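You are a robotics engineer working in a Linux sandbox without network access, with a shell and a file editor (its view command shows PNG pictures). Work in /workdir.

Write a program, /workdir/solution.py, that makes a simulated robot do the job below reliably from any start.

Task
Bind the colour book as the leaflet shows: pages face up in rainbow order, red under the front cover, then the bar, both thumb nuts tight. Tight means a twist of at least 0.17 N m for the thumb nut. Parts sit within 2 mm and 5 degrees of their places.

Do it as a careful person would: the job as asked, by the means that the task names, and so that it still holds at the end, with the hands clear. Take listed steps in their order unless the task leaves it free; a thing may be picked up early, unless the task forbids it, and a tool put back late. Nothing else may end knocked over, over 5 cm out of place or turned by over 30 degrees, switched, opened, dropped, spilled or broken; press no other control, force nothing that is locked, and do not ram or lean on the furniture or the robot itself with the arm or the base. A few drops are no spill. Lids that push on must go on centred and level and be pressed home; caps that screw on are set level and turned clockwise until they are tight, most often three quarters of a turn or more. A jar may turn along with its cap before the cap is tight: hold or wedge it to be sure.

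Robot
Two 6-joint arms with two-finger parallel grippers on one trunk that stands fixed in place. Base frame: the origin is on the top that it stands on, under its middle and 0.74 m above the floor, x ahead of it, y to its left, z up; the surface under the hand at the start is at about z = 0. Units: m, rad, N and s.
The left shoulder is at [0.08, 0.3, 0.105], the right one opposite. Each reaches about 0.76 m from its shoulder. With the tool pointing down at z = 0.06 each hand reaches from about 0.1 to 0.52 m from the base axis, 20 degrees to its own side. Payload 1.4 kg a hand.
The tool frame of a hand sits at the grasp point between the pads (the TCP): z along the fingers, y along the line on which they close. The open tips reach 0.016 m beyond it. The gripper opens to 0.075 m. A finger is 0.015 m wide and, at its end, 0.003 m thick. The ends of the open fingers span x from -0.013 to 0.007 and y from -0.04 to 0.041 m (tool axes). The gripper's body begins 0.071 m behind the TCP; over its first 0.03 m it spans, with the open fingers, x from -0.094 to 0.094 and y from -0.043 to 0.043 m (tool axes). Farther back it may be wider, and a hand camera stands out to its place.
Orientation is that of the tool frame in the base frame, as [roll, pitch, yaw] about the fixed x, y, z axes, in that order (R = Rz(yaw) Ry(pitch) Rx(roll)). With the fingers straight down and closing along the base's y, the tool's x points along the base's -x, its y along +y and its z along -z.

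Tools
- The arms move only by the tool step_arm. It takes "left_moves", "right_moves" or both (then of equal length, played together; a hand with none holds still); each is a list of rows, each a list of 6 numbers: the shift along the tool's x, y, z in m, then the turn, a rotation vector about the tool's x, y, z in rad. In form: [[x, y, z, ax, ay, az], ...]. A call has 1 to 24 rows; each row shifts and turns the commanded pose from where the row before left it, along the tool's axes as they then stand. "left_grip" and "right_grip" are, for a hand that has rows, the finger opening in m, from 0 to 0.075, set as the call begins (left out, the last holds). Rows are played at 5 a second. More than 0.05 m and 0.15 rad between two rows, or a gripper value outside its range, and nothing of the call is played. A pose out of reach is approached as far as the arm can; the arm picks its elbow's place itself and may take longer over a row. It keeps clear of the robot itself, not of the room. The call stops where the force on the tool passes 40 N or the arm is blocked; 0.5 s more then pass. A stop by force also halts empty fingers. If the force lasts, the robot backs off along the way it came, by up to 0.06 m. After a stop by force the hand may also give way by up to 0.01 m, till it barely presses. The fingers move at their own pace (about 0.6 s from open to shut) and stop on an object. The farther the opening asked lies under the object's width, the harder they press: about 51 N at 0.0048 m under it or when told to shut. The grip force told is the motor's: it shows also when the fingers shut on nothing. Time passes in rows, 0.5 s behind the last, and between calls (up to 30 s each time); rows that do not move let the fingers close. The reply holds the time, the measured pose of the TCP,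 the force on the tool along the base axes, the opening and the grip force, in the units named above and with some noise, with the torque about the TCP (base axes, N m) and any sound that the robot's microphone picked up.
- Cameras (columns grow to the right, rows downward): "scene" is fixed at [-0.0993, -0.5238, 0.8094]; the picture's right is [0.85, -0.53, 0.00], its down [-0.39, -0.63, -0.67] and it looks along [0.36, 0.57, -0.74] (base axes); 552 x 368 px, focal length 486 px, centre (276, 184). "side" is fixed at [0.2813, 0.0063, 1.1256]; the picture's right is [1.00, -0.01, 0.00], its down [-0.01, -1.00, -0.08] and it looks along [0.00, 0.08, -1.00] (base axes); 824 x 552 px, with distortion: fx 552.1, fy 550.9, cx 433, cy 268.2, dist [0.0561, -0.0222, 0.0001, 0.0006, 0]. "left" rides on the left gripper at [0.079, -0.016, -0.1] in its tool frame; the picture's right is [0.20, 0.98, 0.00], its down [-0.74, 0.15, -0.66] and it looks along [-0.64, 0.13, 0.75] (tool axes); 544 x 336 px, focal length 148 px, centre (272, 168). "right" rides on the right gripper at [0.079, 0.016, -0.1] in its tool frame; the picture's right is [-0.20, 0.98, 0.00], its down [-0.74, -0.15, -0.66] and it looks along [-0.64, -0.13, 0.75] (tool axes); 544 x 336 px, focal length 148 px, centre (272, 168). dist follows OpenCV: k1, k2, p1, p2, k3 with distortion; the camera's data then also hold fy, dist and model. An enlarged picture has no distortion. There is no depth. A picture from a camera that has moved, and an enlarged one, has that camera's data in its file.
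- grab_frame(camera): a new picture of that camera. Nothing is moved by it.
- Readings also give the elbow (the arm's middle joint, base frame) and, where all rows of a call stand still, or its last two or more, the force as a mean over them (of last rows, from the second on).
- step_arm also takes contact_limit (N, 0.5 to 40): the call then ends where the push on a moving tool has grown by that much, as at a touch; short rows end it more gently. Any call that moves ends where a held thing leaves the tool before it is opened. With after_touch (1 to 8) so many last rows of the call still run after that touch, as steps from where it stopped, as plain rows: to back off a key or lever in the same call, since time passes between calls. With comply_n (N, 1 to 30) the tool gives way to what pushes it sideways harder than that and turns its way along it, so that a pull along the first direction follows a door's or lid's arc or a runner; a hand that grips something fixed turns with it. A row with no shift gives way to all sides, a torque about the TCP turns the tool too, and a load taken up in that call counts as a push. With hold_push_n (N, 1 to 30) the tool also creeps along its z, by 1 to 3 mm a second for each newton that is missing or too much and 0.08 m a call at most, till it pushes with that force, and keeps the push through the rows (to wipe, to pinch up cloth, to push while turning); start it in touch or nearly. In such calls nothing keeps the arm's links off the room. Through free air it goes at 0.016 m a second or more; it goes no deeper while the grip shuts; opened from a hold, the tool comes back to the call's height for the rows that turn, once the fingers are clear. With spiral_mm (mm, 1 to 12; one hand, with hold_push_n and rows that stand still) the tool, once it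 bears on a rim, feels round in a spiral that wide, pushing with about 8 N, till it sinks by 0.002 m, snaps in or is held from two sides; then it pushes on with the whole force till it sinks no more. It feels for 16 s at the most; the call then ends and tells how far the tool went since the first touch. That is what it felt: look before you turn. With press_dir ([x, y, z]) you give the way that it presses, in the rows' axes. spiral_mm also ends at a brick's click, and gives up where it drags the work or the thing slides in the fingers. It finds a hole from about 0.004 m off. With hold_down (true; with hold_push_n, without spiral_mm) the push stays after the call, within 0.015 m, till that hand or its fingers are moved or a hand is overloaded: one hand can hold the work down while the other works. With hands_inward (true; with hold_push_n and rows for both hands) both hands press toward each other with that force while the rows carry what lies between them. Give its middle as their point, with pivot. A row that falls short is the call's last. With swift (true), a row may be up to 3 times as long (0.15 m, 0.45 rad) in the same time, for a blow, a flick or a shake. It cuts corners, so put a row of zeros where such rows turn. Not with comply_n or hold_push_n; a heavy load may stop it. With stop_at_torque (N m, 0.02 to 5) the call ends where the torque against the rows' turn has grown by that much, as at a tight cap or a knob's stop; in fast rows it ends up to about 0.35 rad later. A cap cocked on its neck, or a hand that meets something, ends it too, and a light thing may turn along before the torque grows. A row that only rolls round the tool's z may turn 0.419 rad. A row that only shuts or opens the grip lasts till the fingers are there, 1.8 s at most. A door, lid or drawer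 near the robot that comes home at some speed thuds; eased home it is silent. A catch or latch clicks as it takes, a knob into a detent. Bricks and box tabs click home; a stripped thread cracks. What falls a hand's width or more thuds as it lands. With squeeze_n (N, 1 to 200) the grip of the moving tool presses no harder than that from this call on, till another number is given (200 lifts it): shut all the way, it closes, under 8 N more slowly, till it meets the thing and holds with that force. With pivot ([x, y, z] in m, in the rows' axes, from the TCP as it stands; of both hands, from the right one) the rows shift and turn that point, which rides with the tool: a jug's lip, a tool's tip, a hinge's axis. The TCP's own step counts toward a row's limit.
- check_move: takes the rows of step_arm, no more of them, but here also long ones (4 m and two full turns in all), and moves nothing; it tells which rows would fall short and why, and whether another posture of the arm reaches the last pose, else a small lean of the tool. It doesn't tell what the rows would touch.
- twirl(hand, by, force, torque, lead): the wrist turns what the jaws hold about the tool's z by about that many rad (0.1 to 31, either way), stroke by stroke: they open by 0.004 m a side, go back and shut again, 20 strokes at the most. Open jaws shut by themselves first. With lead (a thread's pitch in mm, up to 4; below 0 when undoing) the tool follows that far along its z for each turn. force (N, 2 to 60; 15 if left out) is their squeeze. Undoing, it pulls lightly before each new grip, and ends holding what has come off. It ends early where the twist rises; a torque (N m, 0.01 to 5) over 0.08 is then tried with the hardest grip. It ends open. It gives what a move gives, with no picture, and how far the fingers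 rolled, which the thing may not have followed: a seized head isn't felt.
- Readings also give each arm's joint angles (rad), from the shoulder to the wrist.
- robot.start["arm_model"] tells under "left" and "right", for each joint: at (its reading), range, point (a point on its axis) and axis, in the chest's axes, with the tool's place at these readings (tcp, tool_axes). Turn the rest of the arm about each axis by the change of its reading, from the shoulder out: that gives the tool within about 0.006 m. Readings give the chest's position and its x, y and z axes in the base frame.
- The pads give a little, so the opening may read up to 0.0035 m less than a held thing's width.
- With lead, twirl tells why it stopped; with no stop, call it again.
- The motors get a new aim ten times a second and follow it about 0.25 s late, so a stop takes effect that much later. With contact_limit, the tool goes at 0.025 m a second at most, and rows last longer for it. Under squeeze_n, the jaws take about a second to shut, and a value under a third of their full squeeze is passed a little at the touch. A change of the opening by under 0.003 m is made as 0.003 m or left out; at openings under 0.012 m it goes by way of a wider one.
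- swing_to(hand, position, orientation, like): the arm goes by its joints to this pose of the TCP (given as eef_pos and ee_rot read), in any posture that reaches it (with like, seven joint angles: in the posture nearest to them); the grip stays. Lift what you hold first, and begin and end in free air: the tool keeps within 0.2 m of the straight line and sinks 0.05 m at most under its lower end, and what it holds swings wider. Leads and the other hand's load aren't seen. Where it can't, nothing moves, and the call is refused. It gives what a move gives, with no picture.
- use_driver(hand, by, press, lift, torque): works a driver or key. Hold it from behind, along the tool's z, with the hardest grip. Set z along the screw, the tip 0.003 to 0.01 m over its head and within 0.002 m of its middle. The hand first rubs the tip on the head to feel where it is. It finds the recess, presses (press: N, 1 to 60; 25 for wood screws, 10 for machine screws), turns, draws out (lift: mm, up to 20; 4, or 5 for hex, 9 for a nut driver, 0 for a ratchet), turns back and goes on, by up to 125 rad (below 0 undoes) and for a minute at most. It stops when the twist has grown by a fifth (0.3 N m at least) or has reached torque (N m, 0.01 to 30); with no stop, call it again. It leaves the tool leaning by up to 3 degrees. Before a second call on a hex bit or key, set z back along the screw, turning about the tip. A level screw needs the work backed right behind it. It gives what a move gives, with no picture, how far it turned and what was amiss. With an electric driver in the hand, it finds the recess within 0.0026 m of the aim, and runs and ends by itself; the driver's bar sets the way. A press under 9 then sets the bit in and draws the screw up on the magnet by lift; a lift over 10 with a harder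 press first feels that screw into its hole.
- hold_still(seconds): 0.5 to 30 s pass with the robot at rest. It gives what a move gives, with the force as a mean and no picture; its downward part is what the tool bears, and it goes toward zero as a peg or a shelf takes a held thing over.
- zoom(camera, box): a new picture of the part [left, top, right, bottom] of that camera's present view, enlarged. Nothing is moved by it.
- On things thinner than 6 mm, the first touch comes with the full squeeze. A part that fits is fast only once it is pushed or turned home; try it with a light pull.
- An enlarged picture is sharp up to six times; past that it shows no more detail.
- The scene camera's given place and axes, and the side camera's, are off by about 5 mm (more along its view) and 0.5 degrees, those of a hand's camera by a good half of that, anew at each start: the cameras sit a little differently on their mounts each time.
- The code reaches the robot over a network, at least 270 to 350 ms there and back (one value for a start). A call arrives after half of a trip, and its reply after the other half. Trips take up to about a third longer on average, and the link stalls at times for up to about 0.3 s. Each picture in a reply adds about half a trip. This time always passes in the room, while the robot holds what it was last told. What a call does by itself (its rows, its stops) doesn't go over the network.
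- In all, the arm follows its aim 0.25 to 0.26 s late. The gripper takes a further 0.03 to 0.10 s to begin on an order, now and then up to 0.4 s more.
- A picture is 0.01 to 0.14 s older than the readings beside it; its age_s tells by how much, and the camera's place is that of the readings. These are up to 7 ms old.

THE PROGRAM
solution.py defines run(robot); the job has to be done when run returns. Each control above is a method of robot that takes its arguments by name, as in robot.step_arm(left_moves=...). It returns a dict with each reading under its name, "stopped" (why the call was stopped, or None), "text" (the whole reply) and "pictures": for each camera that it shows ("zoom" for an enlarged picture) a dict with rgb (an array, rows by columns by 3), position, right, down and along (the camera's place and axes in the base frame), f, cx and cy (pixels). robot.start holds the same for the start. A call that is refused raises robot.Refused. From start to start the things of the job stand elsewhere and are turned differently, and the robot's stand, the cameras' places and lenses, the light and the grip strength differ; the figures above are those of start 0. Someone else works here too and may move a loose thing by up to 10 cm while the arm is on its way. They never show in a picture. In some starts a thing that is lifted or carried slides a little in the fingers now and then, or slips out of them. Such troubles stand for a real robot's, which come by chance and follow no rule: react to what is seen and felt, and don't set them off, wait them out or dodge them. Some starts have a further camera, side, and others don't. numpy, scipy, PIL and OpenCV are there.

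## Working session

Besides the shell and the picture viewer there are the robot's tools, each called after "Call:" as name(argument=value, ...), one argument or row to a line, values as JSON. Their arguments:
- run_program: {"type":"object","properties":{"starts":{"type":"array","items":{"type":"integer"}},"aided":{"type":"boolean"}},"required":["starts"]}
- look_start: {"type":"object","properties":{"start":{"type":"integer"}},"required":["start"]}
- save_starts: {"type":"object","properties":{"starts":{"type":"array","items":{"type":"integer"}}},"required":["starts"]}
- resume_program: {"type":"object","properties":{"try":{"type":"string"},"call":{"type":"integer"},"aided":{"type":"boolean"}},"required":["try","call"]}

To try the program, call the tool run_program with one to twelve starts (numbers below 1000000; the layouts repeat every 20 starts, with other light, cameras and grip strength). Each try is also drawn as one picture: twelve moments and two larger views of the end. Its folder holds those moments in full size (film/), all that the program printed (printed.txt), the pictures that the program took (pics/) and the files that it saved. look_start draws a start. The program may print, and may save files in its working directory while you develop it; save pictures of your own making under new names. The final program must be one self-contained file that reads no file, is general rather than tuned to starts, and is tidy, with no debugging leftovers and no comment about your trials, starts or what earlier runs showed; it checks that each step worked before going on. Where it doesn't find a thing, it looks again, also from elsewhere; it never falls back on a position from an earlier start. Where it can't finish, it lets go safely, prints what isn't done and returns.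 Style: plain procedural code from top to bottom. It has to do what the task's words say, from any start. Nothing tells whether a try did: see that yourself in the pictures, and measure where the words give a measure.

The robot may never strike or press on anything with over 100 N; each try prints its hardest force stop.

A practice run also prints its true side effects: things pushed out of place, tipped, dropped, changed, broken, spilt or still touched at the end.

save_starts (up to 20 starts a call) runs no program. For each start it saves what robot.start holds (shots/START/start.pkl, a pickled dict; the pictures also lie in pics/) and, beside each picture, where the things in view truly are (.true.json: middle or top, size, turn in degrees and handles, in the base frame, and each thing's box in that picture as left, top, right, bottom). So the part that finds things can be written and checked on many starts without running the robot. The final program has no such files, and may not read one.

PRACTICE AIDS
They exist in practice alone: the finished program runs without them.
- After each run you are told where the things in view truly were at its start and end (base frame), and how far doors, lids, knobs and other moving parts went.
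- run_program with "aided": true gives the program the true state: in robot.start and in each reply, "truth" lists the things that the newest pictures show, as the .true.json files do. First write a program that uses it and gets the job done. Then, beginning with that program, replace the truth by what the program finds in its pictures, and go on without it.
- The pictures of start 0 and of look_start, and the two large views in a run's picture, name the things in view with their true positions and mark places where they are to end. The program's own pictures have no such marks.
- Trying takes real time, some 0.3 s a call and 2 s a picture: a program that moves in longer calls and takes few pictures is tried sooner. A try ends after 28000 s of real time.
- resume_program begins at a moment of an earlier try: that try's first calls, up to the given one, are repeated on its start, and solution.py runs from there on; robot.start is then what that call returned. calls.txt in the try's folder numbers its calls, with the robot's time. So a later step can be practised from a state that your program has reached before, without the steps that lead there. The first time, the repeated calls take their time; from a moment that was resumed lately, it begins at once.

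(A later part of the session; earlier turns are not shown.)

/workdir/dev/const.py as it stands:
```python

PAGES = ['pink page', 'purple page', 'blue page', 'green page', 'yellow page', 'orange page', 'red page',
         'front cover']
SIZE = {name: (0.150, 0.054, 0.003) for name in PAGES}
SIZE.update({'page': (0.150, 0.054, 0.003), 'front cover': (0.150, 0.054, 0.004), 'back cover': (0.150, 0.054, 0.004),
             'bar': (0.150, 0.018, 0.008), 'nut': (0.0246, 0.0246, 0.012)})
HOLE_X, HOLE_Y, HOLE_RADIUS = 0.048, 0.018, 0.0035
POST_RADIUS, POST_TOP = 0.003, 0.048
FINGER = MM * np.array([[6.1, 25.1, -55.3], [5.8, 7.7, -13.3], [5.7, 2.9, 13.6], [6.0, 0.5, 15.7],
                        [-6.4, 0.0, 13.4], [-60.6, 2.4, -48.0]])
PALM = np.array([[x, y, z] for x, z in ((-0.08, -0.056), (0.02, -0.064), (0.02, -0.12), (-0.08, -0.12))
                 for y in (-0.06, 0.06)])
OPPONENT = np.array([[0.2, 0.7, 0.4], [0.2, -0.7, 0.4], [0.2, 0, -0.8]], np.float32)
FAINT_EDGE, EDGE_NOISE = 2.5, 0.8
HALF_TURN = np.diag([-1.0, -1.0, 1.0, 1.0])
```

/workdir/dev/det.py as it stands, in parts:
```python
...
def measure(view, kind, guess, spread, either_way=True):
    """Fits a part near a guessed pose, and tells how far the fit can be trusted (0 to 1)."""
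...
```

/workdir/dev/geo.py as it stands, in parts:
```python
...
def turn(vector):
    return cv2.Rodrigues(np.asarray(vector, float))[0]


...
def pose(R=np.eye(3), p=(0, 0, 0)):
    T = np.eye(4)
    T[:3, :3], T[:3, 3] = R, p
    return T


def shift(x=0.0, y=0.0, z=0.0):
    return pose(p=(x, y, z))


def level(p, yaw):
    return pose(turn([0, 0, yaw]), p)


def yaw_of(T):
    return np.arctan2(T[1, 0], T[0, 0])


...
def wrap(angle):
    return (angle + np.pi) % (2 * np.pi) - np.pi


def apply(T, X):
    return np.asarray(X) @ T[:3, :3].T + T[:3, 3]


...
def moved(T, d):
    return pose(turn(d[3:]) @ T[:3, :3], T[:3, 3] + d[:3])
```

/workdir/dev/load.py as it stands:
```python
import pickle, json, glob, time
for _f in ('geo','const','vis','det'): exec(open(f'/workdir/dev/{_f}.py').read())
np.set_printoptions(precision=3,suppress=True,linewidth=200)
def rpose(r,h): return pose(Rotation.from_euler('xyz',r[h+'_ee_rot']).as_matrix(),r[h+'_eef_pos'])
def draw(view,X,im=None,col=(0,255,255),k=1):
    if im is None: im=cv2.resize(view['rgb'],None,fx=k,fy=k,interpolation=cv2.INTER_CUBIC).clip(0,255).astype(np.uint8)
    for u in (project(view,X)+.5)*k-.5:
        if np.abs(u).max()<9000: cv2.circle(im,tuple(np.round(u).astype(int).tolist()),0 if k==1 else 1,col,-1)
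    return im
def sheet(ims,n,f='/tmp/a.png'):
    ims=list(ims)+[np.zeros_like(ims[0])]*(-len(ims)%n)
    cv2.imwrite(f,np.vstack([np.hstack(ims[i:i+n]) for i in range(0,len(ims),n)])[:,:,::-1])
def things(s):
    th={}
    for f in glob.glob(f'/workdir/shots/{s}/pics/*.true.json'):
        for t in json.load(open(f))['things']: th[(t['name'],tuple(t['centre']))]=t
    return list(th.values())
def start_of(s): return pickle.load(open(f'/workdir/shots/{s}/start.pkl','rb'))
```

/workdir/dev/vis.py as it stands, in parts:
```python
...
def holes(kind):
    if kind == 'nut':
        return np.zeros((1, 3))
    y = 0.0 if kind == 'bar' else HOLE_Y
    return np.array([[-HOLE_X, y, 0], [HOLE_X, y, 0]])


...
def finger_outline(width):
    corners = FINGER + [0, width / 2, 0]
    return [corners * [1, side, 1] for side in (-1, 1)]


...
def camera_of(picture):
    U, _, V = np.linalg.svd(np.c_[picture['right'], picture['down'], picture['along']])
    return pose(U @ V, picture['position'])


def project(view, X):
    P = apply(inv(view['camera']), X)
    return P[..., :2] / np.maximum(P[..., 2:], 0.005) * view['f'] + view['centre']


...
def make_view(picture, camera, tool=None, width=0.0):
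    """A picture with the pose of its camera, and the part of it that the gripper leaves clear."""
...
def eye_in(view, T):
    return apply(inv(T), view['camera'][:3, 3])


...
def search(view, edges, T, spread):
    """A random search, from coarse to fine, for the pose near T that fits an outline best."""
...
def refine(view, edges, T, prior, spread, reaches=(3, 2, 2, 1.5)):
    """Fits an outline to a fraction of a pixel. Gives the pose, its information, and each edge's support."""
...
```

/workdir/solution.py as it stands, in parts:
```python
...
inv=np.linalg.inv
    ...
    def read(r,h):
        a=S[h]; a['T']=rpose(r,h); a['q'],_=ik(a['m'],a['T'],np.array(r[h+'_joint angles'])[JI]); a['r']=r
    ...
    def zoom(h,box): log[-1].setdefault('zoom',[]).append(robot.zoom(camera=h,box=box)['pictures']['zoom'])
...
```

View /tmp/a.png

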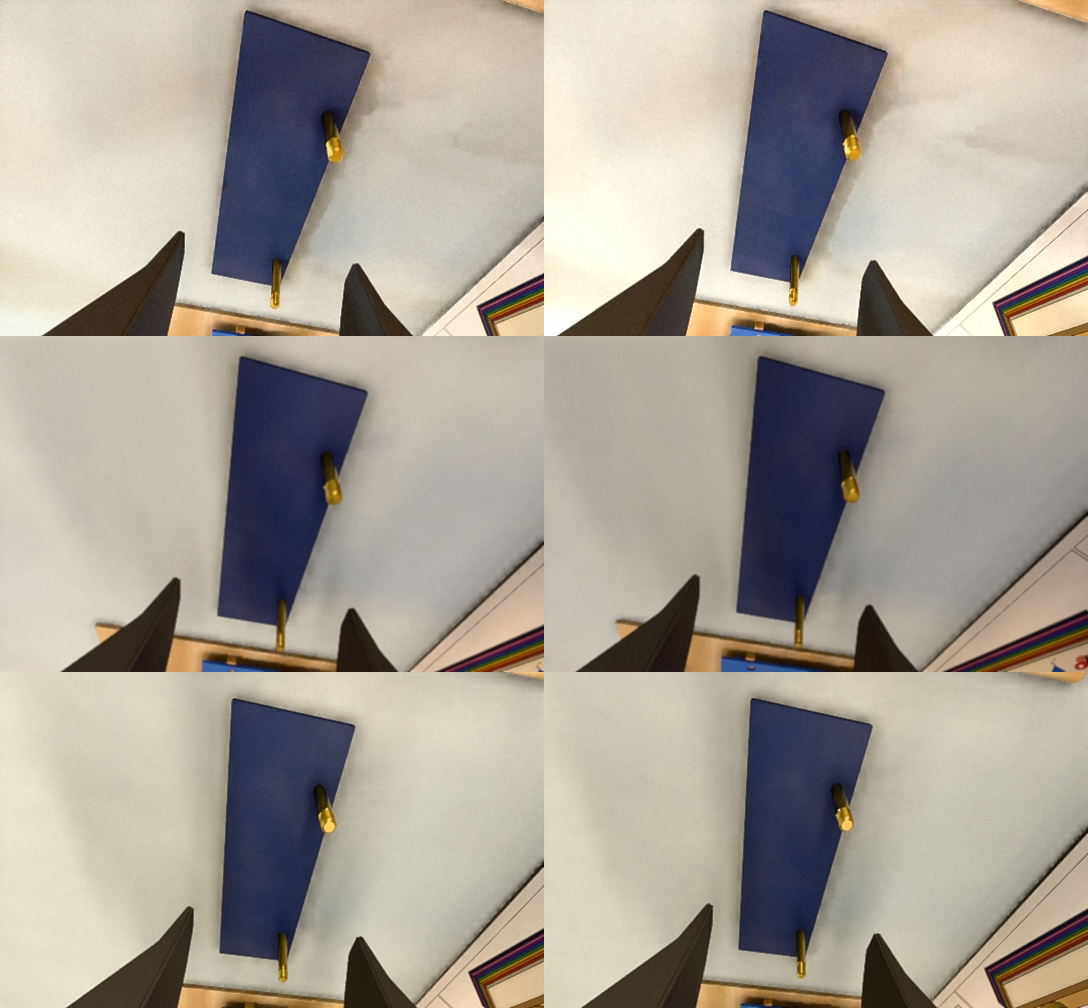

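```bash
cd /workdir; python3 dev/cal2.py b bs bB fbs fbsB | sed 's/  */ /g' | sed -e 's/off \[[^]]*\] cam \[[^]]*\]//' -e 's/bl \[[^]]*\]//'
```

```text
0 l b chi 9.1 33.5 mad [0.4 0.6 0.4 9.4 7.5 1.8]  
0 l bs chi 5.5 18.9 mad [ 0.3 0.3 0.5 10.6 8.2 2.4]   sc [-14.9 2.6 8.2 12.2 8.4 0.4]
0 l bB chi 2.8 11.4 mad [ 0.2 0.3 0.4 11. 4.5 1.2]   base [ 2.7 1. -7.2 1. -20.6 -12.3]
0 l fbs chi 5.7 10.7 mad [ 0.2 0.3 0.5 11.2 6.1 2.1]  flex [ 0. 60.8 -0.4 130.9 37.9 -5.6]  sc [-14.3 -5.8 8.3 18.1 13.1 0.5]
0 l fbsB chi 2.5 5.8 mad [ 0.2 0.3 0.5 10.3 4.6 1.1]  flex [ 0. -21.7 -23.8 155.1 92.9 -1.9]  base [ 2.5 1.2 -5.1 1.4 -18.3 -13.5] sc [ 1. 14.9 4.5 4.6 3.9 0.4]
0 r b chi 44.0 228.5 mad [ 1. 1.8 1. 15.1 10.8 5.4]  
0 r bs chi 14.6 24.8 mad [ 0.6 0.4 0.9 11. 9.6 6.4]   sc [-29.5 -23.5 6.2 -16.5 14.5 -4.6]
0 r bB chi 2.9 7.4 mad [0.3 0.3 0.5 9.3 6.1 2.2]   base [ 4.9 -5.1 -6.1 1.7 -18.8 36.6]
0 r fbs chi 7.7 23.3 mad [ 0.5 0.5 0.9 12.9 8.5 5.5]  flex [ 0. 3.6 98.4 203.5 -124. -6.5]  sc [-25.2 -19.6 4.1 -11.1 19.2 -3. ]
0 r fbsB chi 2.7 5.4 mad [0.2 0.2 0.5 9.2 5.7 1.9]  flex [ 0. -16.6 43.6 137.6 132.6 4.1]  base [ 4.8 -4.7 -1.7 1.6 -17.3 37.6] sc [ 3.1 7.9 1. -2.4 1.6 1.1]
1 l b chi 12.0 33.2 mad [ 0.4 0.7 0.6 11.1 10.9 2.2]  
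1 l bs chi 9.0 28.0 mad [ 0.3 0.3 0.7 12.2 9.6 2.4]   sc [-12.5 -3.3 1.3 8.2 3.4 0.1]
1 l bB chi 5.0 16.1 mad [ 0.3 0.3 0.4 11.7 5.1 1.7]   base [ 1.6 -0.4 -6.8 1.4 -24.3 -15.2]
1 l fbs chi 9.0 21.1 mad [ 0.3 0.4 0.7 13.2 6.6 2.3]  flex [ 0. -12.7 37.8 121.5 138.6 7.1]  sc [-12.1 6.2 3.7 16.3 12.2 -0.7]
1 l fbsB chi 3.7 14.6 mad [ 0.3 0.3 0.5 11.1 5.4 1.8]  flex [ 0. -7.3 -52.7 104.7 105.2 0.5]  base [ 2.3 -0.1 -8.3 1.1 -23. -17. ] sc [ 2.2 10.5 1.4 0.6 12.8 -1. ]
1 r b chi 20.0 66.5 mad [ 0.5 0.9 1.2 12.4 5.5 2.4]  
1 r bs chi 6.3 19.4 mad [0.5 0.5 0.6 9.1 4.9 4.2]   sc [ 21.6 17.6 -4.1 -8.9 -16.6 -2.3]
1 r bB chi 3.5 9.7 mad [0.3 0.3 0.5 9.3 5.4 2.1]   base [ -4.2 1.3 -0.9 -0.5 -3.2 -25.5]
1 r fbs chi 5.6 18.2 mad [0.5 0.4 0.6 9.5 4.5 4.3]  flex [ 0. -6.4 22.7 5.1 145.8 7.3]  sc [ 21.9 22.4 -1.1 -4.8 -16.1 -2.6]
1 r fbsB chi 2.6 6.1 mad [0.4 0.3 0.4 8.1 4.5 2.4]  flex [ 0. 18.9 3.8 4.7 92.5 8.9]  base [ -3.3 1.3 -1.5 0.4 -2. -25.1] sc [ 3.9 4.9 5.1 2.9 5. -1.2]
3 l b chi 18.7 83.3 mad [ 0.6 1. 0.8 14.2 12.4 3.1]  
3 l bs chi 10.6 21.6 mad [ 0.4 0.4 0.8 13.7 9. 3.1]   sc [-23.7 6.1 9.4 21.6 11.6 -0.8]
3 l bB chi 5.2 14.7 mad [0.3 0.2 0.4 8.2 5.6 1.7]   base [ 3. -0.3 -8.2 1.9 -21.1 -21.4]
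3 l fbs chi 9.4 16.9 mad [ 0.4 0.3 0.7 13.9 7.1 3. ]  flex [ 0. 9.7 95.2 26.7 198.8 -11.2]  sc [-23.6 6.6 8.9 23.1 21.1 -1.8]
3 l fbsB chi 3.9 11.2 mad [0.3 0.3 0.5 9.3 6.1 1.9]  flex [ 0. -47.9 -19.1 153.7 173.1 -5.9]  base [ 2.7 0.2 -6.3 2.6 -20.6 -20.7] sc [-2. 15.4 3.4 1.9 5.2 -0.1]
3 r b chi 10.0 24.4 mad [ 0.7 0.4 0.6 11.8 5.4 1.8]  
3 r bs chi 6.3 14.2 mad [ 0.5 0.4 0.7 12.4 5.4 1.9]   sc [-8.7 6.9 11.9 1.3 -4.9 1.2]
3 r bB chi 3.9 9.3 mad [0.4 0.3 0.7 8.6 5.6 1.6]   base [ 2.3 -4.5 -8. 1.1 -24.7 8.2]
3 r fbs chi 4.9 10.2 mad [ 0.4 0.3 0.6 12. 5.1 2.5]  flex [ 0. -41. 84.3 73.7 152.3 3. ]  sc [-7.9 21.6 10. 4.9 1.7 -0.3]
3 r fbsB chi 2.8 8.2 mad [ 0.3 0.3 0.5 10.2 4.7 1.8]  flex [ 0. -33.4 39.1 51.1 144.7 1.6]  base [ 2.5 -4.5 -4.8 0.6 -18.7 10.5] sc [ 4.2 22.6 8.2 -0.3 -3.4 -0.5]
8 l b chi 14.4 32.4 mad [ 0.4 0.7 1.4 12.8 10.6 2.3]  
8 l bs chi 6.0 18.5 mad [ 0.4 0.3 0.6 11.5 9.5 3.4]   sc [ 14. 25. 1.1 1.9 -11. 0.1]
8 l bB chi 4.2 11.6 mad [ 0.2 0.3 0.7 10.8 7.4 2.7]   base [ -1.2 -0.2 -5.7 -1.3 -18.2 17.2]
8 l fbs chi 5.3 12.8 mad [ 0.3 0.2 0.5 10.8 9. 3.1]  flex [ 0. -16.2 -33.5 226. 151.7 -2.1]  sc [14.1 32.7 1. 6.8 -7.4 -0.7]
8 l fbsB chi 3.5 11.1 mad [0.2 0.3 0.5 9.7 7.1 2.9]  flex [ 0. -61.4 -40.8 159.4 68.4 1.1]  base [ -1.3 -0.1 -4. -0.8 -16.6 11.8] sc [ 2.1 22.2 -0.9 -1.2 -9.3 0.1]
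8 r b chi 4.7 12.5 mad [ 0.4 0.3 0.9 13.2 6.4 2.4]  
8 r bs chi 3.6 9.3 mad [ 0.4 0.3 0.7 14.3 6.2 2.6]   sc [ 4.1 10. 2.8 1.4 -7.1 2.7]
8 r bB chi 3.5 5.5 mad [ 0.3 0.3 0.8 12.9 7. 2.1]   base [ 0.3 -3.8 -4.3 0.6 -14.9 -2.7]
8 r fbs chi 3.9 6.6 mad [ 0.3 0.3 0.7 14.4 6.6 3.3]  flex [ 0. -57.6 66.6 100.1 124.9 0.4]  sc [ 5.1 27.1 2.3 4.4 -0.8 1.1]
8 r fbsB chi 3.0 6.1 mad [ 0.3 0.3 0.6 12.4 7.5 2.2]  flex [ 0. -11.6 19.8 41.2 71.3 2.5]  base [ 0.4 -3.7 -2.7 0.4 -11.5 -3.2] sc [0.3 8.5 2.7 2.9 2.1 0.7]
```

```bash
cd /workdir; cat > dev/arm.py <<'E'


# ---------------------------------------------------------------- the arms
# An arm's errors are its joints' offsets, their play, a shift and turn of its base, and one of its camera.
# 'way' tells for each joint which way it last moved, since both play and friction depend on that.

def make_arm(robot, hand):
    start = robot.start
    model, chest = start['arm_model'][hand], np.array(start['chest position'])
    axes = np.array(model['axis'])[JOINTS]
    U, _, V = np.linalg.svd(np.array(model['tool_axes']).T)
    arm = dict(robot=robot, hand=hand, zero=np.array(model['at'])[JOINTS], axes=axes / norm(axes, axis=1)[:, None],
               points=np.array(model['point'])[JOINTS] + chest, limits=np.array(model['range'])[JOINTS].T,
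               tip=pose(U @ V, model['tcp'] + chest), errors=np.zeros(24), way=np.zeros(6), lag=FRICTION.copy(),
               sightings=[], marks=[])
    take_reading(arm, start)
    arm['aim'] = arm['read']
    arm['given mount'] = arm['mount'] = inv(arm['read']) @ camera_of(start['pictures'][hand])
    return arm


def forward(arm, q):
    """The tool's pose at these joint angles, and its Jacobian."""
    T, axes, points = np.eye(4), [], []
    for axis, point, angle in zip(arm['axes'], arm['points'], q - arm['zero']):
        axes.append(T[:3, :3] @ axis)
        points.append(apply(T, point))
        R = turn(axis * angle)
        T = T @ pose(R, point - R @ point)
    T = T @ arm['tip']
    return T, np.c_[np.cross(axes, T[:3, 3] - points), axes].T


def inverse(arm, T, q):
    """The joint angles near q for a pose, or None."""
    for _ in range(40):
        here, J = forward(arm, q)
        miss = gap(T, here)
        if np.abs(miss).max() < 1e-6:
            return q
        step = np.linalg.solve(J.T @ J + 1e-6 * np.eye(6), J.T @ miss)
        q = q + step * min(1, 0.4 / np.abs(step).max())
    return None


def tool_of(arm, q=None, way=None):
    """Where the tool truly is."""
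    q, way = (arm['q'], arm['way']) if q is None else (q, way)
    offset, play, base, _ = arm['errors'].reshape(4, 6)
    return moved(np.eye(4), base) @ forward(arm, q + offset + play * way)[0]


def joints_for(arm, T, near):
    """The joint readings, play aside, that truly bring the tool to a pose; None if it is out of reach."""
    offset, _, base, _ = arm['errors'].reshape(4, 6)
    q = inverse(arm, inv(moved(np.eye(4), base)) @ T, near + offset)
    return None if q is None or slack(arm, q - offset) < 0.03 else q - offset


def slack(arm, q):
    return -1.0 if q is None else min((q - arm['limits'][0]).min(), (arm['limits'][1] - q).min())


def room_at(arm, T):
    """How far the joints stay from their stops at a pose."""
    near = arm['zero'].copy()
    bearing = np.arctan2(*(T[:3, 3] - arm['points'][0])[1::-1])
    near[0], near[5] = -bearing, np.clip(wrap(yaw_of(T @ HALF_TURN) - bearing), -2, 2)
    return slack(arm, joints_for(arm, T, near))


def take_reading(arm, reply):
    hand = arm['hand']
    arm['read'] = pose(Rotation.from_euler('xyz', reply[hand + '_ee_rot']).as_matrix(), reply[hand + '_eef_pos'])
    rough = np.array(reply[hand + '_joint angles'])[JOINTS]
    fine = inverse(arm, arm['read'], rough)
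    arm['q'] = rough if fine is None else fine
    arm['width'], arm['reply'] = reply[hand + '_width'], reply


def swing(arm, T):
    """Sets the arm's aim anew, to a pose as it reads."""
    rotation = Rotation.from_matrix(T[:3, :3]).as_euler('xyz')
    take_reading(arm, arm['robot'].swing_to(hand=arm['hand'], position=T[:3, 3].tolist(),
                                            orientation=rotation.tolist()))
    arm['aim'] = T


def command(arm, aims, rest=2, **options):
    """Leads the arm's aim through these joint angles. Gives why it was stopped, if it was."""
    rows = []
    for q in aims:
        start, d = arm['aim'], gap(forward(arm, q)[0], arm['aim'])
        n = int(max(norm(d[:3]) / 0.049, norm(d[3:]) / 0.149)) + 1
        for i in range(1, n + 1):
            T = moved(start, d * i / n)
            rows.append(gap(inv(arm['aim']) @ T, np.eye(4)).tolist())
            arm['aim'] = T
    rows += [[0.0] * 6] * rest
    for i in range(0, len(rows), 24):
        reply = arm['robot'].step_arm(**{arm['hand'] + '_moves': rows[i:i + 24]}, **options)
        take_reading(arm, reply)
        if reply['stopped']:
            arm['aim'] = arm['read']
            return reply['stopped']
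    return None


def follow(arm, path, learn=True, **options):
    """Goes along joint angles, aiming ahead of each by as much as friction and play hold that joint back."""
    play = arm['errors'][6:12]
    way, anchor, aims = arm['way'].copy(), arm['q'] + play * arm['way'], []
    run = np.zeros(6)
    for q in path:
        moving = np.abs(q - anchor) > 0.002
        now = np.where(moving, np.sign(q - anchor), way)
        run = run * (now == way) + moving * np.abs(q - anchor)
        way, anchor = now, np.where(moving, q, anchor)
        lag = arm['lag'].mean(0) + way * (arm['lag'][1] - arm['lag'][0]) / 2
        aims.append(q - play * way + lag * np.where(run > 0, 1, 0.5))
    arm['way'] = way
    stopped = command(arm, aims, **options)
    if learn and not stopped:
        for j in np.flatnonzero(run > 0.012):
            side = int(way[j] > 0)
            arm['lag'][side, j] += 0.5 * np.clip(aims[-1][j] - arm['q'][j] - arm['lag'][side, j], -0.008, 0.008)
    return stopped


def path_through(arm, poses, step):
    path, here = [arm['q']], tool_of(arm)
    for T in poses:
        d = gap(T, here)
        n = max(2, int(max(norm(d[:3]) / step, norm(d[3:]) / 0.13)) + 1)
        for i in range(1, n + 1):
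            path.append(joints_for(arm, moved(here, d * i / n), path[-1]))
            if path[-1] is None:
                return None
        here = T
    return path[1:]


def move(arm, *poses, step=0.03, **options):
    """Takes the tool along straight lines through true poses. Gives why it didn't get there, if it didn't."""
    path = path_through(arm, poses, step)
    return 'out of reach' if path is None else follow(arm, path, **options)


def grip(arm, width, rest=4, **options):
    return command(arm, [], rest, **{arm['hand'] + '_grip': width}, **options)


def pointing_down(lean=0.0):
    """The tool's axes over a level part, its fingers leaning along the part's length."""
    return pose(np.diag([-1.0, 1.0, -1.0]) @ turn([0, -lean, 0]))


# ---------------------------------------------------------------- the hands' cameras

def mount_of(arm):
    return moved(np.eye(4), arm['errors'][18:]) @ arm['mount']


def look(arm, points=None, border=6):
    """A picture from the hand: the whole view, or enlarged round some points."""
    robot, hand = arm['robot'], arm['hand']
    if points is None:
        picture = robot.grab_frame(camera=hand)['pictures'][hand]
    else:
        whole = robot.start['pictures'][hand]
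        size = np.array(whole['rgb'].shape[1::-1])
        uv = project(dict(camera=tool_of(arm) @ mount_of(arm), f=whole['f'], centre=[whole['cx'], whole['cy']]), points)
        share = np.clip(((np.ptp(uv, axis=0) + 2 * border) / size).max(), 1 / 6, 1)
        corner = np.clip((uv.min(0) + uv.max(0) - share * size) / 2, 0, size * (1 - share))
        box = np.r_[corner, corner + share * size].round().astype(int).tolist()
        picture = robot.zoom(camera=hand, box=box)['pictures']['zoom']
    q = inverse(arm, camera_of(picture) @ inv(arm['given mount']), arm['q'])
    arm['q'] = arm['q'] if q is None else q
    tool = tool_of(arm)
    view = make_view(picture, tool @ mount_of(arm), tool, arm['width'])
    view.update(q=arm['q'], way=arm['way'])
    return view


def finger_edges(width, eye):
    edges = []
    for corners in finger_outline(width):
        inner_seen = (eye[1] - corners[3, 1]) * corners[3, 1] < 0
        for i, (n, a, b) in enumerate(FINGER_EDGES[:5 if inner_seen else 3]):
            d = corners[i + 1] - corners[i]
            edges += [np.r_[corners[i] + t * d, d / norm(d), len(edges) // 99 + i] for t in np.linspace(a, b, n)]
    return np.array(edges)


def calibrate_mount(arm):
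    """Finds from the fingers' outline where the camera sits on the hand."""
    tool = tool_of(arm)
    view = look(arm, apply(tool, [[0, -0.075, -0.02], [0, 0.075, -0.02], [0, 0, 0.02], [-0.03, 0, -0.02]]))
    view['clear'][2:-2, 2:-2] = 1
    edges, spread = finger_edges(arm['width'], eye_in(view, tool)), [3 * MM] * 3 + [0] * 3
    found, _, support = refine(view, edges, search(view, edges, tool, spread), tool, spread)
    if np.mean(list(support.values())) < 0.6:
        return False
    arm['mount'] = inv(found) @ tool @ arm['mount']
    return True


def carried(a, b):
    """Turns a shift and turn at point a into the same motion at point b."""
    A = np.eye(6)
    A[:3, 3:] = np.cross(np.eye(3), b - a).T
    return A


def calibrate(arm, rounds=3):
    """Finds the arm's errors that make all sightings of level, resting parts agree."""
    n = 24 + 3 * len(arm['marks'])
    for _ in range(rounds):
        stiffness = np.r_[ERROR_SPREAD ** -2, np.ones(n - 24)]
        H, b = np.diag(stiffness), -stiffness * np.r_[arm['errors'] - ERROR_MEAN, np.zeros(n - 24)]
        offset, play, base, _ = arm['errors'].reshape(4, 6)
        for sighting in arm['sightings']:
            q, way, k = sighting['q'], sighting['way'], sighting['mark']
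            tool, J = forward(arm, q + offset + play * way)
            tool = moved(np.eye(4), base) @ tool
            miss = gap(tool @ mount_of(arm) @ sighting['seen'], arm['marks'][k])
            A = np.zeros((6, n))
            A[:, :24] = np.c_[J, J * way, carried(np.zeros(3), tool[:3, 3]), np.kron(np.eye(2), tool[:3, :3])]
            drift = np.c_[A[:3, :18], np.zeros((3, n - 18))] / (4 * MM * len(arm['sightings']) ** 0.5)
            H += drift.T @ drift
            b -= drift.T @ (tool - forward(arm, q)[0])[:3, 3] / (4 * MM * len(arm['sightings']) ** 0.5)
            A = carried(tool[:3, 3], arm['marks'][k][:3, 3]) @ A
            A[[0, 1, 5], 24 + 3 * k + np.arange(3)] = -1
            W = sighting['weight'] / (1 + miss @ sighting['weight'] @ miss / 20)
            H += A.T @ W @ A
            b -= A.T @ W @ miss
        step = np.linalg.solve(H, b)
        arm['errors'] = arm['errors'] + step[:24]
        arm['marks'] = [moved(T, np.r_[d[:2], 0, 0, 0, d[2]]) for T, d in zip(arm['marks'], step[24:].reshape(-1, 3))]


def note_sighting(arm, view, fit, mark):
    floor = np.diag([0.3 * MM, 0.3 * MM, 0.4 * MM, 0.004, 0.004, 0.001]) ** 2
    arm['sightings'].append(dict(q=view['q'], way=view['way'], mark=mark, seen=inv(view['camera']) @ fit['pose'],
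                                 weight=inv(inv(fit['information'] + np.eye(6)) + floor)))
E
cat >> dev/const.py <<'E'
FINGER_EDGES = [(12, 0.3, 0.95), (14, 0.0, 1.0), (1, 0.5, 0.5), (3, 0.2, 0.8), (14, 0.02, 0.6)]
JOINTS = [0, 1, 3, 4, 5, 6]
FRICTION = np.array([[-6.5, -23, -21, -21, -18, -19], [6, 19, 16, 19, 18, 18]]) / 1000
ERROR_MEAN = np.r_[np.zeros(6), -0.003, -0.001, 0, -0.001, -0.002, -0.0015, np.zeros(12)]
ERROR_SPREAD = np.r_[[0.025] * 5, 0.05, 0.002, 0.001, 0.0005, 0.001, 0.002, 0.001, [6 * MM] * 3, 0.01, 0.025, 0.025,
                     [0.5 * MM] * 3, [0.006] * 3]
E
cat > dev/e3.py <<'E'


import pickle
np.set_printoptions(precision=2, suppress=True, linewidth=200)
LOG = []
def keep(tag, view, **k):
    LOG.append(dict(tag=tag, view={a: (b.astype(np.uint8) if a == 'rgb' else b) for a, b in view.items() if a not in ('image', 'fields', 'clear')}, **k))
    pickle.dump(LOG, open('log.pkl', 'wb'))
def corners_of(kind, T):
    l, w, h = SIZE[kind]
    return apply(T, [[x * l / 2, y * w / 2, 0] for x in (-1, 1) for y in (-1, 1)])
def good(fit):
    return len(fit['sides']) == 4 and fit['sides'][0] > 0.6 and np.mean(fit['sides']) > 0.75
def run(robot):
    th = {t['name']: t for t in robot.start['truth']}
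    arm = make_arm(robot, 'left')
    arm['errors'] = ERROR_MEAN.copy()
    swing(arm, level([0.36, 0.3, 0.11], 0) @ pointing_down(0.2))
    print('mount', calibrate_mount(arm), gap(arm['mount'], arm['given mount']) * 1e3)
    names = ['yellow page', 'pink page', 'red page', 'green page', 'back cover']
    arm['marks'] = [level([*th[n]['centre'][:2], 0.004 if n == 'back cover' else 0.017], th[n]['yaw'] * DEG) for n in names]
    def see(k, spread):
        view = look(arm, corners_of('page', arm['marks'][k]), 14)
        fit = measure(view, names[k], arm['marks'][k], spread, False)
        if good(fit):
            note_sighting(arm, view, fit, k); calibrate(arm, 5)
        print(names[k], good(fit), gap(fit['pose'], arm['marks'][k]) * 1e3)
        return view, fit
    for k, dyaw, z, lean in ((1, 0, .06, .17), (3, 0, .06, .17), (2, -0.9, .08, .1), (0, 0.6, .08, .1), (4, 0, .08, .17), (4, 0.8, .09, 0), (0, -1, .07, 0)):
        r = move(arm, arm['marks'][k] @ level([0, 0, z], dyaw) @ pointing_down(lean))
        if r: print(r); continue
        see(k, [.006, .006, .004, .03, .03, .05])
    print(arm['errors'].reshape(4, 6) * 1e3)
    top = 0.004
    for k, lean in ((1, 0.17), (0, 0.0), (2, 0.17)):
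        G = shift(0, 0, 0.0105) @ pointing_down(lean)
        print('hover', move(arm, arm['marks'][k] @ shift(z=0.06) @ G, arm['marks'][k] @ shift(z=0.035) @ G))
        view, fit = see(k, [.003, .003, .002, .02, .02, .03])
        P = level(fit['pose'][:3, 3], yaw_of(fit['pose']))
        move(arm, P @ G, step=0.012, left_grip=0.068)
        print('at', gap(tool_of(arm), P @ G) * 1e3)
        grip(arm, 0.0, squeeze_n=25)
        print('width', arm['width'], arm['reply']['left_gripper_force'])
        held = inv(tool_of(arm)) @ P
        move(arm, P @ shift(z=0.05) @ G, step=0.02)
        view = look(arm, corners_of('page', tool_of(arm) @ held))
        fit = measure(view, 'page', view['tool'] @ held, [.003, .003, .002, .04, .04, .04], False)
        print('held', fit['sides'], gap(inv(view['tool']) @ fit['pose'], held) * 1e3)
        held = inv(view['tool']) @ fit['pose']
        keep('held', view, held=held)
        B = arm['marks'][4]
        over = B @ shift(z=0.048 - 0.004 + 0.003 + 0.003)
        print(move(arm, over @ shift(0, -0.016, 0.015) @ inv(held)), move(arm, over @ shift(0, -0.016, 0) @ inv(held), step=0.008, rest=3))
        tips = apply(B, holes('page') + [0, 0, 0.044])
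        keep('aside', look(arm, tips, 14), held=held, B=B)
        for t in tips: keep('aside tip', look(arm, t[None]), held=held, B=B)
        for i in range(3):
            move(arm, over @ inv(held), step=0.006, rest=3)
            e = gap(tool_of(arm) @ held, over) * 1e3
            print('over', e)
            if norm(e[:2]) < 0.7: break
            move(arm, over @ shift(0, -0.008, 0.003) @ inv(held))
        for t in tips: keep('over tip', look(arm, t[None]), held=held, B=B)
        q = arm['q'] + arm['errors'][6:12] * arm['way']
        J = forward(arm, q)[1]
        follow(arm, [q + np.eye(6)[1] * d / J[2, 1] for d in (-0.003, -0.006, -0.009)], learn=False, rest=3)
        print('down', gap(tool_of(arm) @ held, over) * 1e3, arm['reply']['left_ft_force'])
        view = look(arm, corners_of('page', tool_of(arm) @ held))
        fit = measure(view, 'page', view['tool'] @ held, [.003, .003, .002, .04, .04, .04], False)
        print('slip', gap(inv(view['tool']) @ fit['pose'], held) * 1e3)
        keep('down', view, held=held, B=B)
        for t in tips: keep('down tip', look(arm, t[None]), held=held, B=B)
        if (tool_of(arm) @ held)[2, 3] > 0.0495:
            print('not in'); break
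        top += 0.003
        goal = B @ shift(z=top - 0.004 + 0.003)
        print(move(arm, goal @ inv(held), step=0.008, learn=False), gap(tool_of(arm) @ held, goal) * 1e3, arm['reply']['left_ft_force'])
        keep('low', look(arm, corners_of('page', goal)), held=held, B=B)
        grip(arm, 0.075)
        move(arm, goal @ shift(z=0.06) @ inv(held))
        view = look(arm, corners_of('page', goal), 14)
        fit = measure(view, 'page', B @ shift(z=top - 0.004), [.003, .003, .002, .02, .02, .03], False)
        print('placed', gap(fit['pose'], B) * 1e3)
        keep('placed', view, held=held, B=B)
        arm['marks'][4] = level([*fit['pose'][:2, 3], 0.004], yaw_of(fit['pose']))
E
cat > build.sh <<'E'
cd /workdir/dev; cat $(for f in "$@"; do echo $f.py; done) > ../solution.py; python3 -m py_compile ../solution.py
E
sh build.sh geo const vis det arm e3
python3 - <<'E'
exec(open('/workdir/solution.py').read())
import types
st=pickle.load(open('/workdir/shots/0/start.pkl','rb'))
for h in ('left','right'):
    arm=make_arm(types.SimpleNamespace(start=st),h)
    for p,y in (([.3,.1,.06],0),([.3,.1,.06],-1.5),([.35,-.1,.06],0.3)):
        T=level(p,y)@pointing_down(.17); q=inverse(arm,T,arm['zero']); print(h,q,room_at(arm,T), np.arctan2(*(T[:3, 3] - arm['points'][0])[1::-1]), yaw_of(T@HALF_TURN))
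a=np.array([.1,.2,.3]);b=np.array([0.3,-.1,.2]);w=np.array([0,0,0,.1,.2,-.3])
print(carried(a,b)@w,np.cross(w[3:],b-a))
E
```

```text
left [0.67 0.19 1.86 0.96 1.68 0.66] 0.5785942428508182 -0.6950249734365546 0.0
left [ 0.73  0.19  1.86  0.97  1.45 -0.76] 0.5665503613635943 -0.6950249734365546 -1.5
left [0.91 1.12 0.35 1.61 1.73 1.21] -1.0 -0.9435618418762234 0.3
right [1.   0.84 0.88 1.33 1.71 1.  ] 0.20383591430223036 1.0299723106783223 0.0
right [1.01 0.82 0.92 1.54 1.67 2.52] -1.0 1.0299723106783223 -1.5
right [0.59 0.34 1.67 0.97 1.62 0.29] 0.5669872313862541 0.6031207523811737 0.3
[-0.11 -0.05 -0.07  0.1   0.2  -0.3 ] [-0.11 -0.05 -0.07]
```

```bash
cd /workdir; python3 - <<'E'
s=open('dev/arm.py').read()
s=s.replace("""    near[0], near[5] = -bearing, np.clip(wrap(yaw_of(T @ HALF_TURN) - bearing), -2, 2)
""","""    near[[0, 5]] = np.array([bearing, wrap(yaw_of(T @ HALF_TURN) - bearing)]) * np.sign(arm['axes'][[0, 5], 2])
""")
open('dev/arm.py','w').write(s)
E
sh build.sh geo const vis det arm e3
```

```text
(no output)
```

Call:
run_program(
  starts=[0,3,8],
  aided=true,
)

```text
start 0: the program ran to its end; ended at 62 s after 39 calls; force stops 0; side effects: cb pink is still touched; picture: runs/007_start0/film.png
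truly, at the start (base frame, m): back cover middle [0.335, 0.102, 0.024], turned -90.0 degrees; pink page middle [0.381, 0.325, 0.016], turned 2.0 degrees; purple page middle [0.39, -0.311, 0.016], turned 0.0 degrees; blue page middle [0.39, -0.059, 0.016], turned 0.0 degrees; green page middle [0.376, 0.493, 0.016], turned 2.0 degrees; yellow page middle [0.383, 0.241, 0.016], turned 2.0 degrees; orange page middle [0.39, -0.227, 0.016], turned 0.0 degrees; red page middle [0.378, 0.409, 0.016], turned 2.0 degrees; front cover middle [0.39, -0.143, 0.016], turned 0.0 degrees; binding bar middle [0.256, 0.313, 0.01], turned -88.0 degrees; thumb nut middle [0.249, -0.084, 0.012], turned 60.0 degrees; thumb nut middle [0.265, -0.145, 0.012], turned 180.0 degrees; left page board middle [0.34, 0.366, 0.007], turned -88.0 degrees; right page board middle [0.35, -0.185, 0.007], turned -90.0 degrees; colour book leaflet middle [0.599, 0.067, 0.133], turned -88.0 degrees; washing basket middle [0.608, 0.48, 0.03], turned -90.0 degrees
truly, at the end (base frame, m): back cover middle [0.335, 0.102, 0.024], turned -90.0 degrees; pink page middle [0.324, 0.102, 0.05], turned -90.0 degrees; purple page middle [0.39, -0.311, 0.016], turned 0.0 degrees; blue page middle [0.39, -0.059, 0.016], turned 0.0 degrees; green page middle [0.376, 0.493, 0.016], turned 2.0 degrees; yellow page middle [0.383, 0.241, 0.016], turned 2.0 degrees; orange page middle [0.39, -0.227, 0.016], turned 0.0 degrees; red page middle [0.378, 0.409, 0.016], turned 2.0 degrees; front cover middle [0.39, -0.143, 0.016], turned 0.0 degrees; binding bar middle [0.256, 0.313, 0.01], turned -88.0 degrees; thumb nut middle [0.249, -0.084, 0.012], turned 60.0 degrees; thumb nut middle [0.265, -0.145, 0.012],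 turned 180.0 degrees; right page board middle [0.35, -0.185, 0.007], turned -90.0 degrees; left page board middle [0.34, 0.366, 0.007], turned -88.0 degrees; colour book leaflet middle [0.599, 0.067, 0.133], turned -88.0 degrees
mount True [-0.6   1.34  0.7  -0.    0.    0.  ]
pink page True [  1.2   -0.54   2.65   9.42 -16.06  -5.99]
green page True [ 0.67  0.86  0.93 11.75 -3.75 -7.19]
red page True [ 0.4   1.06 -0.57  7.99 -7.84 -2.94]
yellow page True [-0.48  0.42  0.74 -6.85  5.83 -8.65]
back cover True [ -0.36  -1.5    0.55 -18.01   9.77   3.84]
back cover True [ -1.52   0.23   0.77  -3.02  11.87 -74.42]
yellow page True [-3.11  3.3   0.6  12.43 -7.72 50.03]
[[ -3.53  32.26   7.75  -2.36   9.94  49.44]
 [ -3.59  -0.74  -0.17   0.13  -0.69  -1.52]
 [  1.6    0.39   3.8    0.51 -12.68  -4.51]
 [ -1.96   0.09  -0.     5.71 -10.61  -1.41]]
hover None
pink page True [-0.24 -0.05  0.13  3.22 -2.12  2.11]
at [ 0.03 -1.31 -1.06 -1.49  1.76 -4.87]
width 0.053 25.3
held [np.float64(0.9688240333839699), np.float64(0.9749103122287326), np.float64(0.9804328155517578), np.float64(0.9821221581820784)] [ 0.86 -1.53  0.14  2.68 -0.64  3.56]
None None
over [-2.19 -0.49 -1.08 -0.27 -2.45 -8.42]
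over [-0.04  0.81 -1.27  2.79  0.34 -1.  ]
over [ 0.63  0.43  0.81  1.67 -1.72  1.36]
down [-8.45  1.61 -3.   10.53 16.48  1.65] [-1.8, 1.5, 2.4]
slip [  0.05  -0.04  -0.03  -0.04 -12.24   0.95]
not in

start 3: the program ran to its end; ended at 61 s after 39 calls; force stops 0; side effects: cb pink is still touched; picture: runs/007_start3/film.png
truly, at the start (base frame, m): back cover middle [0.337, 0.001, 0.024], turned -90.0 degrees; pink page middle [0.354, 0.223, 0.016], turned 1.0 degrees; purple page middle [0.39, -0.411, 0.016], turned 0.0 degrees; blue page middle [0.39, -0.159, 0.016], turned 0.0 degrees; green page middle [0.349, 0.391, 0.016], turned 1.0 degrees; yellow page middle [0.356, 0.139, 0.016], turned 1.0 degrees; orange page middle [0.39, -0.327, 0.016], turned 0.0 degrees; red page middle [0.351, 0.307, 0.016], turned 1.0 degrees; front cover middle [0.39, -0.243, 0.016], turned 0.0 degrees; binding bar middle [0.229, 0.212, 0.01], turned -89.0 degrees; thumb nut middle [0.265, -0.175, 0.012], turned 180.0 degrees; thumb nut middle [0.265, -0.245, 0.012], turned 180.0 degrees; right page board middle [0.35, -0.285, 0.007], turned -90.0 degrees; left page board middle [0.313, 0.264, 0.007], turned -89.0 degrees; blue t-shirt middle [0.611, 0.389, 0.036], its own corners (two of the hem, then the upper outer ends) [[0.532, 0.385, 0.005], [0.604, 0.393, 0.005], [0.66, 0.291, 0.005], [0.556, 0.466, 0.005]], the middle of its top edge [0.695, 0.367, 0.009], 21% lying open; washing basket middle [0.608, 0.38, 0.03], turned -90.0 degrees
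truly, at the end (base frame, m): back cover middle [0.337, 0.001, 0.024], turned -90.0 degrees; pink page middle [0.326, 0.002, 0.05], turned -90.0 degrees; purple page middle [0.39, -0.411, 0.016], turned 0.0 degrees; blue page middle [0.39, -0.159, 0.016], turned 0.0 degrees; green page middle [0.349, 0.391, 0.016], turned 1.0 degrees; yellow page middle [0.356, 0.139, 0.016], turned 1.0 degrees; orange page middle [0.39, -0.327, 0.016], turned 0.0 degrees; red page middle [0.351, 0.307, 0.016], turned 1.0 degrees; front cover middle [0.39, -0.243, 0.016], turned 0.0 degrees; binding bar middle [0.229, 0.212, 0.01], turned -89.0 degrees; thumb nut middle [0.265, -0.175, 0.012], turned 180.0 degrees; thumb nut middle [0.265, -0.245, 0.012], turned 180.0 degrees; right page board middle [0.35, -0.285, 0.007], turned -90.0 degrees; colour book leaflet middle [0.592, -0.047, 0.133], turned -91.0 degrees; left page board middle [0.313, 0.264, 0.007], turned -89.0 degrees
mount True [ 2.31 -2.1  -2.59  0.    0.   -0.  ]
pink page True [  1.42  -1.9    3.01 -40.43 -19.1   23.3 ]
green page True [ 0.88 -1.35  1.54  1.98 -4.43  1.16]
red page True [ 0.6   0.85  0.46  8.08 -4.06  0.5 ]
yellow page True [  0.23  -0.58   0.99 -17.49   2.52   1.96]
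back cover True [  0.39  -2.4    0.6  -21.92   9.62   5.12]
back cover True [ -1.93  -0.25   0.85   0.58  11.07 -36.84]
yellow page True [-2.21  6.    0.75 11.79 -7.86 38.54]
[[  4.25  26.44  20.23   4.43  35.83 -14.5 ]
 [ -3.21  -1.3   -0.28   0.03   0.74  -1.44]
 [  1.97  -1.08   3.87  -1.93 -15.46 -15.55]
 [ -1.76   0.02   0.08   0.24  -7.73   0.24]]
hover None
pink page True [-1.43  0.02  0.24  2.   -1.2   8.2 ]
at [-0.37  0.01 -0.62  0.44  4.86 -1.71]
width 0.053 22.4
held [np.float64(0.9700964468496817), np.float64(0.97405355947989), np.float64(0.9761324430766859), np.float64(0.9843318303426106)] [ 0.31 -0.62 -0.06  8.28 -1.55  9.31]
None None
over [-1.   -0.54  0.62 -0.76 -0.75 -4.7 ]
over [-0.18 -1.2   0.8  -3.16 -4.25 -2.09]
over [ 0.99 -2.14  0.57 -4.18 -4.34 -0.07]
down [-9.94  1.8  -3.88 11.9  13.   -1.86] [-1.9, 2.5, 2.5]
slip [  0.04  -0.03  -0.03  -5.12 -22.42  -0.25]
not in

start 8: the program ran to its end; ended at 60 s after 39 calls; force stops 0; side effects: cb pink is still touched; picture: runs/007_start8/film.png
truly, at the start (base frame, m): back cover middle [0.348, 0.075, 0.024], turned -92.0 degrees; pink page middle [0.396, 0.322, 0.016], turned -1.0 degrees; purple page middle [0.39, -0.316, 0.016], turned 0.0 degrees; blue page middle [0.391, -0.064, 0.016], turned 0.0 degrees; green page middle [0.398, 0.49, 0.016], turned -1.0 degrees; yellow page middle [0.395, 0.238, 0.016], turned -1.0 degrees; orange page middle [0.39, -0.232, 0.016], turned 0.0 degrees; red page middle [0.397, 0.406, 0.016], turned -1.0 degrees; front cover middle [0.391, -0.148, 0.016], turned 0.0 degrees; binding bar middle [0.27, 0.315, 0.01], turned -91.0 degrees; thumb nut middle [0.266, -0.079, 0.012], turned 180.0 degrees; thumb nut middle [0.259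, -0.138, 0.012], turned -16.0 degrees; left page board middle [0.356, 0.364, 0.007], turned -91.0 degrees; right page board middle [0.35, -0.189, 0.007], turned -90.0 degrees; colour book leaflet middle [0.601, 0.081, 0.133], turned -91.0 degrees; washing basket middle [0.608, 0.48, 0.03], turned -90.0 degrees
truly, at the end (base frame, m): back cover middle [0.348, 0.075, 0.024], turned -92.0 degrees; pink page middle [0.338, 0.074, 0.05], turned -91.0 degrees; purple page middle [0.39, -0.316, 0.016], turned 0.0 degrees; blue page middle [0.391, -0.064, 0.016], turned 0.0 degrees; green page middle [0.398, 0.49, 0.016], turned -1.0 degrees; yellow page middle [0.395, 0.238, 0.016], turned -1.0 degrees; orange page middle [0.39, -0.232, 0.016], turned 0.0 degrees; red page middle [0.397, 0.406, 0.016], turned -1.0 degrees; front cover middle [0.391, -0.148, 0.016], turned 0.0 degrees; binding bar middle [0.27, 0.315, 0.01], turned -91.0 degrees; thumb nut middle [0.266, -0.079, 0.012], turned 180.0 degrees; thumb nut middle [0.259, -0.138, 0.012], turned -16.0 degrees; right page board middle [0.35, -0.189, 0.007], turned -90.0 degrees; colour book leaflet middle [0.601, 0.081, 0.133], turned -91.0 degrees; left page board middle [0.356, 0.364, 0.007], turned -91.0 degrees
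mount True [ 3.72  2.28 -4.51  0.    0.    0.  ]
pink page True [-3.44 -1.57  0.44  1.5  41.02 -4.18]
green page True [ -0.01   1.66   0.45   2.59  -8.76 -10.87]
red page True [ 0.09  1.25 -0.72  7.23 -5.51  1.44]
yellow page True [ -0.78  -0.09   1.48 -10.42   5.64 -11.9 ]
back cover True [ -0.57  -2.85  -0.27 -13.82  13.05   1.89]
back cover True [ -2.05   0.59   1.9   -1.32  14.1  -72.86]
yellow page True [-2.61  4.79  1.23 18.43 -5.01 39.5 ]
[[  5.81  17.99   4.11 -36.82  19.64  57.56]
 [ -3.9   -0.7   -0.1   -0.21   0.23  -1.46]
 [ -2.29  -0.35   0.6   -0.69 -15.54   5.64]
 [ -1.96   0.03   0.04   3.4  -11.74  -1.1 ]]
hover None
pink page True [-0.78 -0.01  0.38  6.41  1.76  8.14]
at [ 0.53 -0.57 -0.49 -2.09  2.95 -3.31]
width 0.0531 22.7
held [np.float64(0.950971108895761), np.float64(0.9540526072184244), np.float64(0.9603978861933169), np.float64(0.9653638203938802)] [-0.15 -0.64  0.53 13.34 -2.21  9.25]
None None
over [-1.33 -1.2  -0.25  1.2   1.6  -3.99]
over [-0.81  1.36 -0.53  3.29  1.51 -2.94]
over [-0.22  1.89 -1.43  5.31  2.39 -1.07]
down [-8.03  0.36 -3.28 11.93 12.86  0.88] [-0.8, 2.7, 3.7]
slip [  0.09   0.01   0.24  -3.91 -14.75  -0.1 ]
not in
```

```bash
cd /workdir; sed -i "s/('geo','const','vis','det')/('geo','const','vis','det','arm')/" dev/load.py; cat > /tmp/t.py <<'E'
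exec(open('/workdir/dev/load.py').read())
ims=[]
for s in (0,3,8):
    L=pickle.load(open(f'runs/007_start{s}/log.pkl','rb'))
    for e in L:
        if 'tip' in e['tag']: print(s,e['tag'],e['view']['q']*1e3,e['view']['way'])
    if s==0: ims=[e['view']['rgb'] for e in L]
sheet(ims,3)
E
python3 /tmp/t.py
```

```text
0 aside tip [ 700.412  210.149 1805.435  991.404 1426.117 -907.122] [ 1.  1.  1. -1.  1. -1.]
0 aside tip [ 700.412  210.149 1805.435  991.404 1426.117 -907.122] [ 1.  1.  1. -1.  1. -1.]
0 over tip [ 682.42   220.515 1774.56  1007.455 1424.968 -919.053] [ 1. -1.  1. -1.  1.  1.]
0 over tip [ 682.406  220.542 1774.527 1007.488 1424.945 -919.033] [ 1. -1.  1. -1.  1.  1.]
0 down tip [ 681.928  243.184 1775.551 1006.074 1424.091 -918.809] [ 1.  1.  1. -1.  1.  1.]
0 down tip [ 681.928  243.184 1775.551 1006.074 1424.091 -918.809] [ 1.  1.  1. -1.  1.  1.]
3 aside tip [ 881.152  461.041 1456.852 1046.503 1431.956 -631.327] [ 1.  1.  1. -1. -1.  1.]
3 aside tip [ 881.152  461.041 1456.852 1046.503 1431.956 -631.327] [ 1.  1.  1. -1. -1.  1.]
3 over tip [ 864.617  479.36  1419.989 1072.605 1426.126 -649.738] [ 1. -1.  1. -1. -1.  1.]
3 over tip [ 864.617  479.36  1419.989 1072.605 1426.126 -649.738] [ 1. -1.  1. -1. -1.  1.]
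3 down tip [ 864.681  495.467 1421.685 1070.821 1425.07  -649.866] [ 1.  1.  1. -1. -1.  1.]
3 down tip [ 864.681  495.467 1421.685 1070.821 1425.07  -649.866] [ 1.  1.  1. -1. -1.  1.]
8 aside tip [ 711.62   337.465 1647.764 1067.357 1427.7   -905.414] [ 1.  1.  1. -1.  1.  1.]
8 aside tip [ 711.62   337.465 1647.764 1067.357 1427.7   -905.414] [ 1.  1.  1. -1.  1.  1.]
8 over tip [ 697.166  363.147 1604.911 1087.259 1422.932 -921.832] [ 1. -1.  1.  1. -1.  1.]
8 over tip [ 697.166  363.147 1604.911 1087.259 1422.932 -921.832] [ 1. -1.  1.  1. -1.  1.]
8 down tip [ 698.139  380.339 1603.016 1088.716 1424.105 -920.646] [ 1.  1.  1.  1. -1.  1.]
8 down tip [ 698.139  380.339 1603.016 1088.716 1424.105 -920.646] [ 1.  1.  1.  1. -1.  1.]
```

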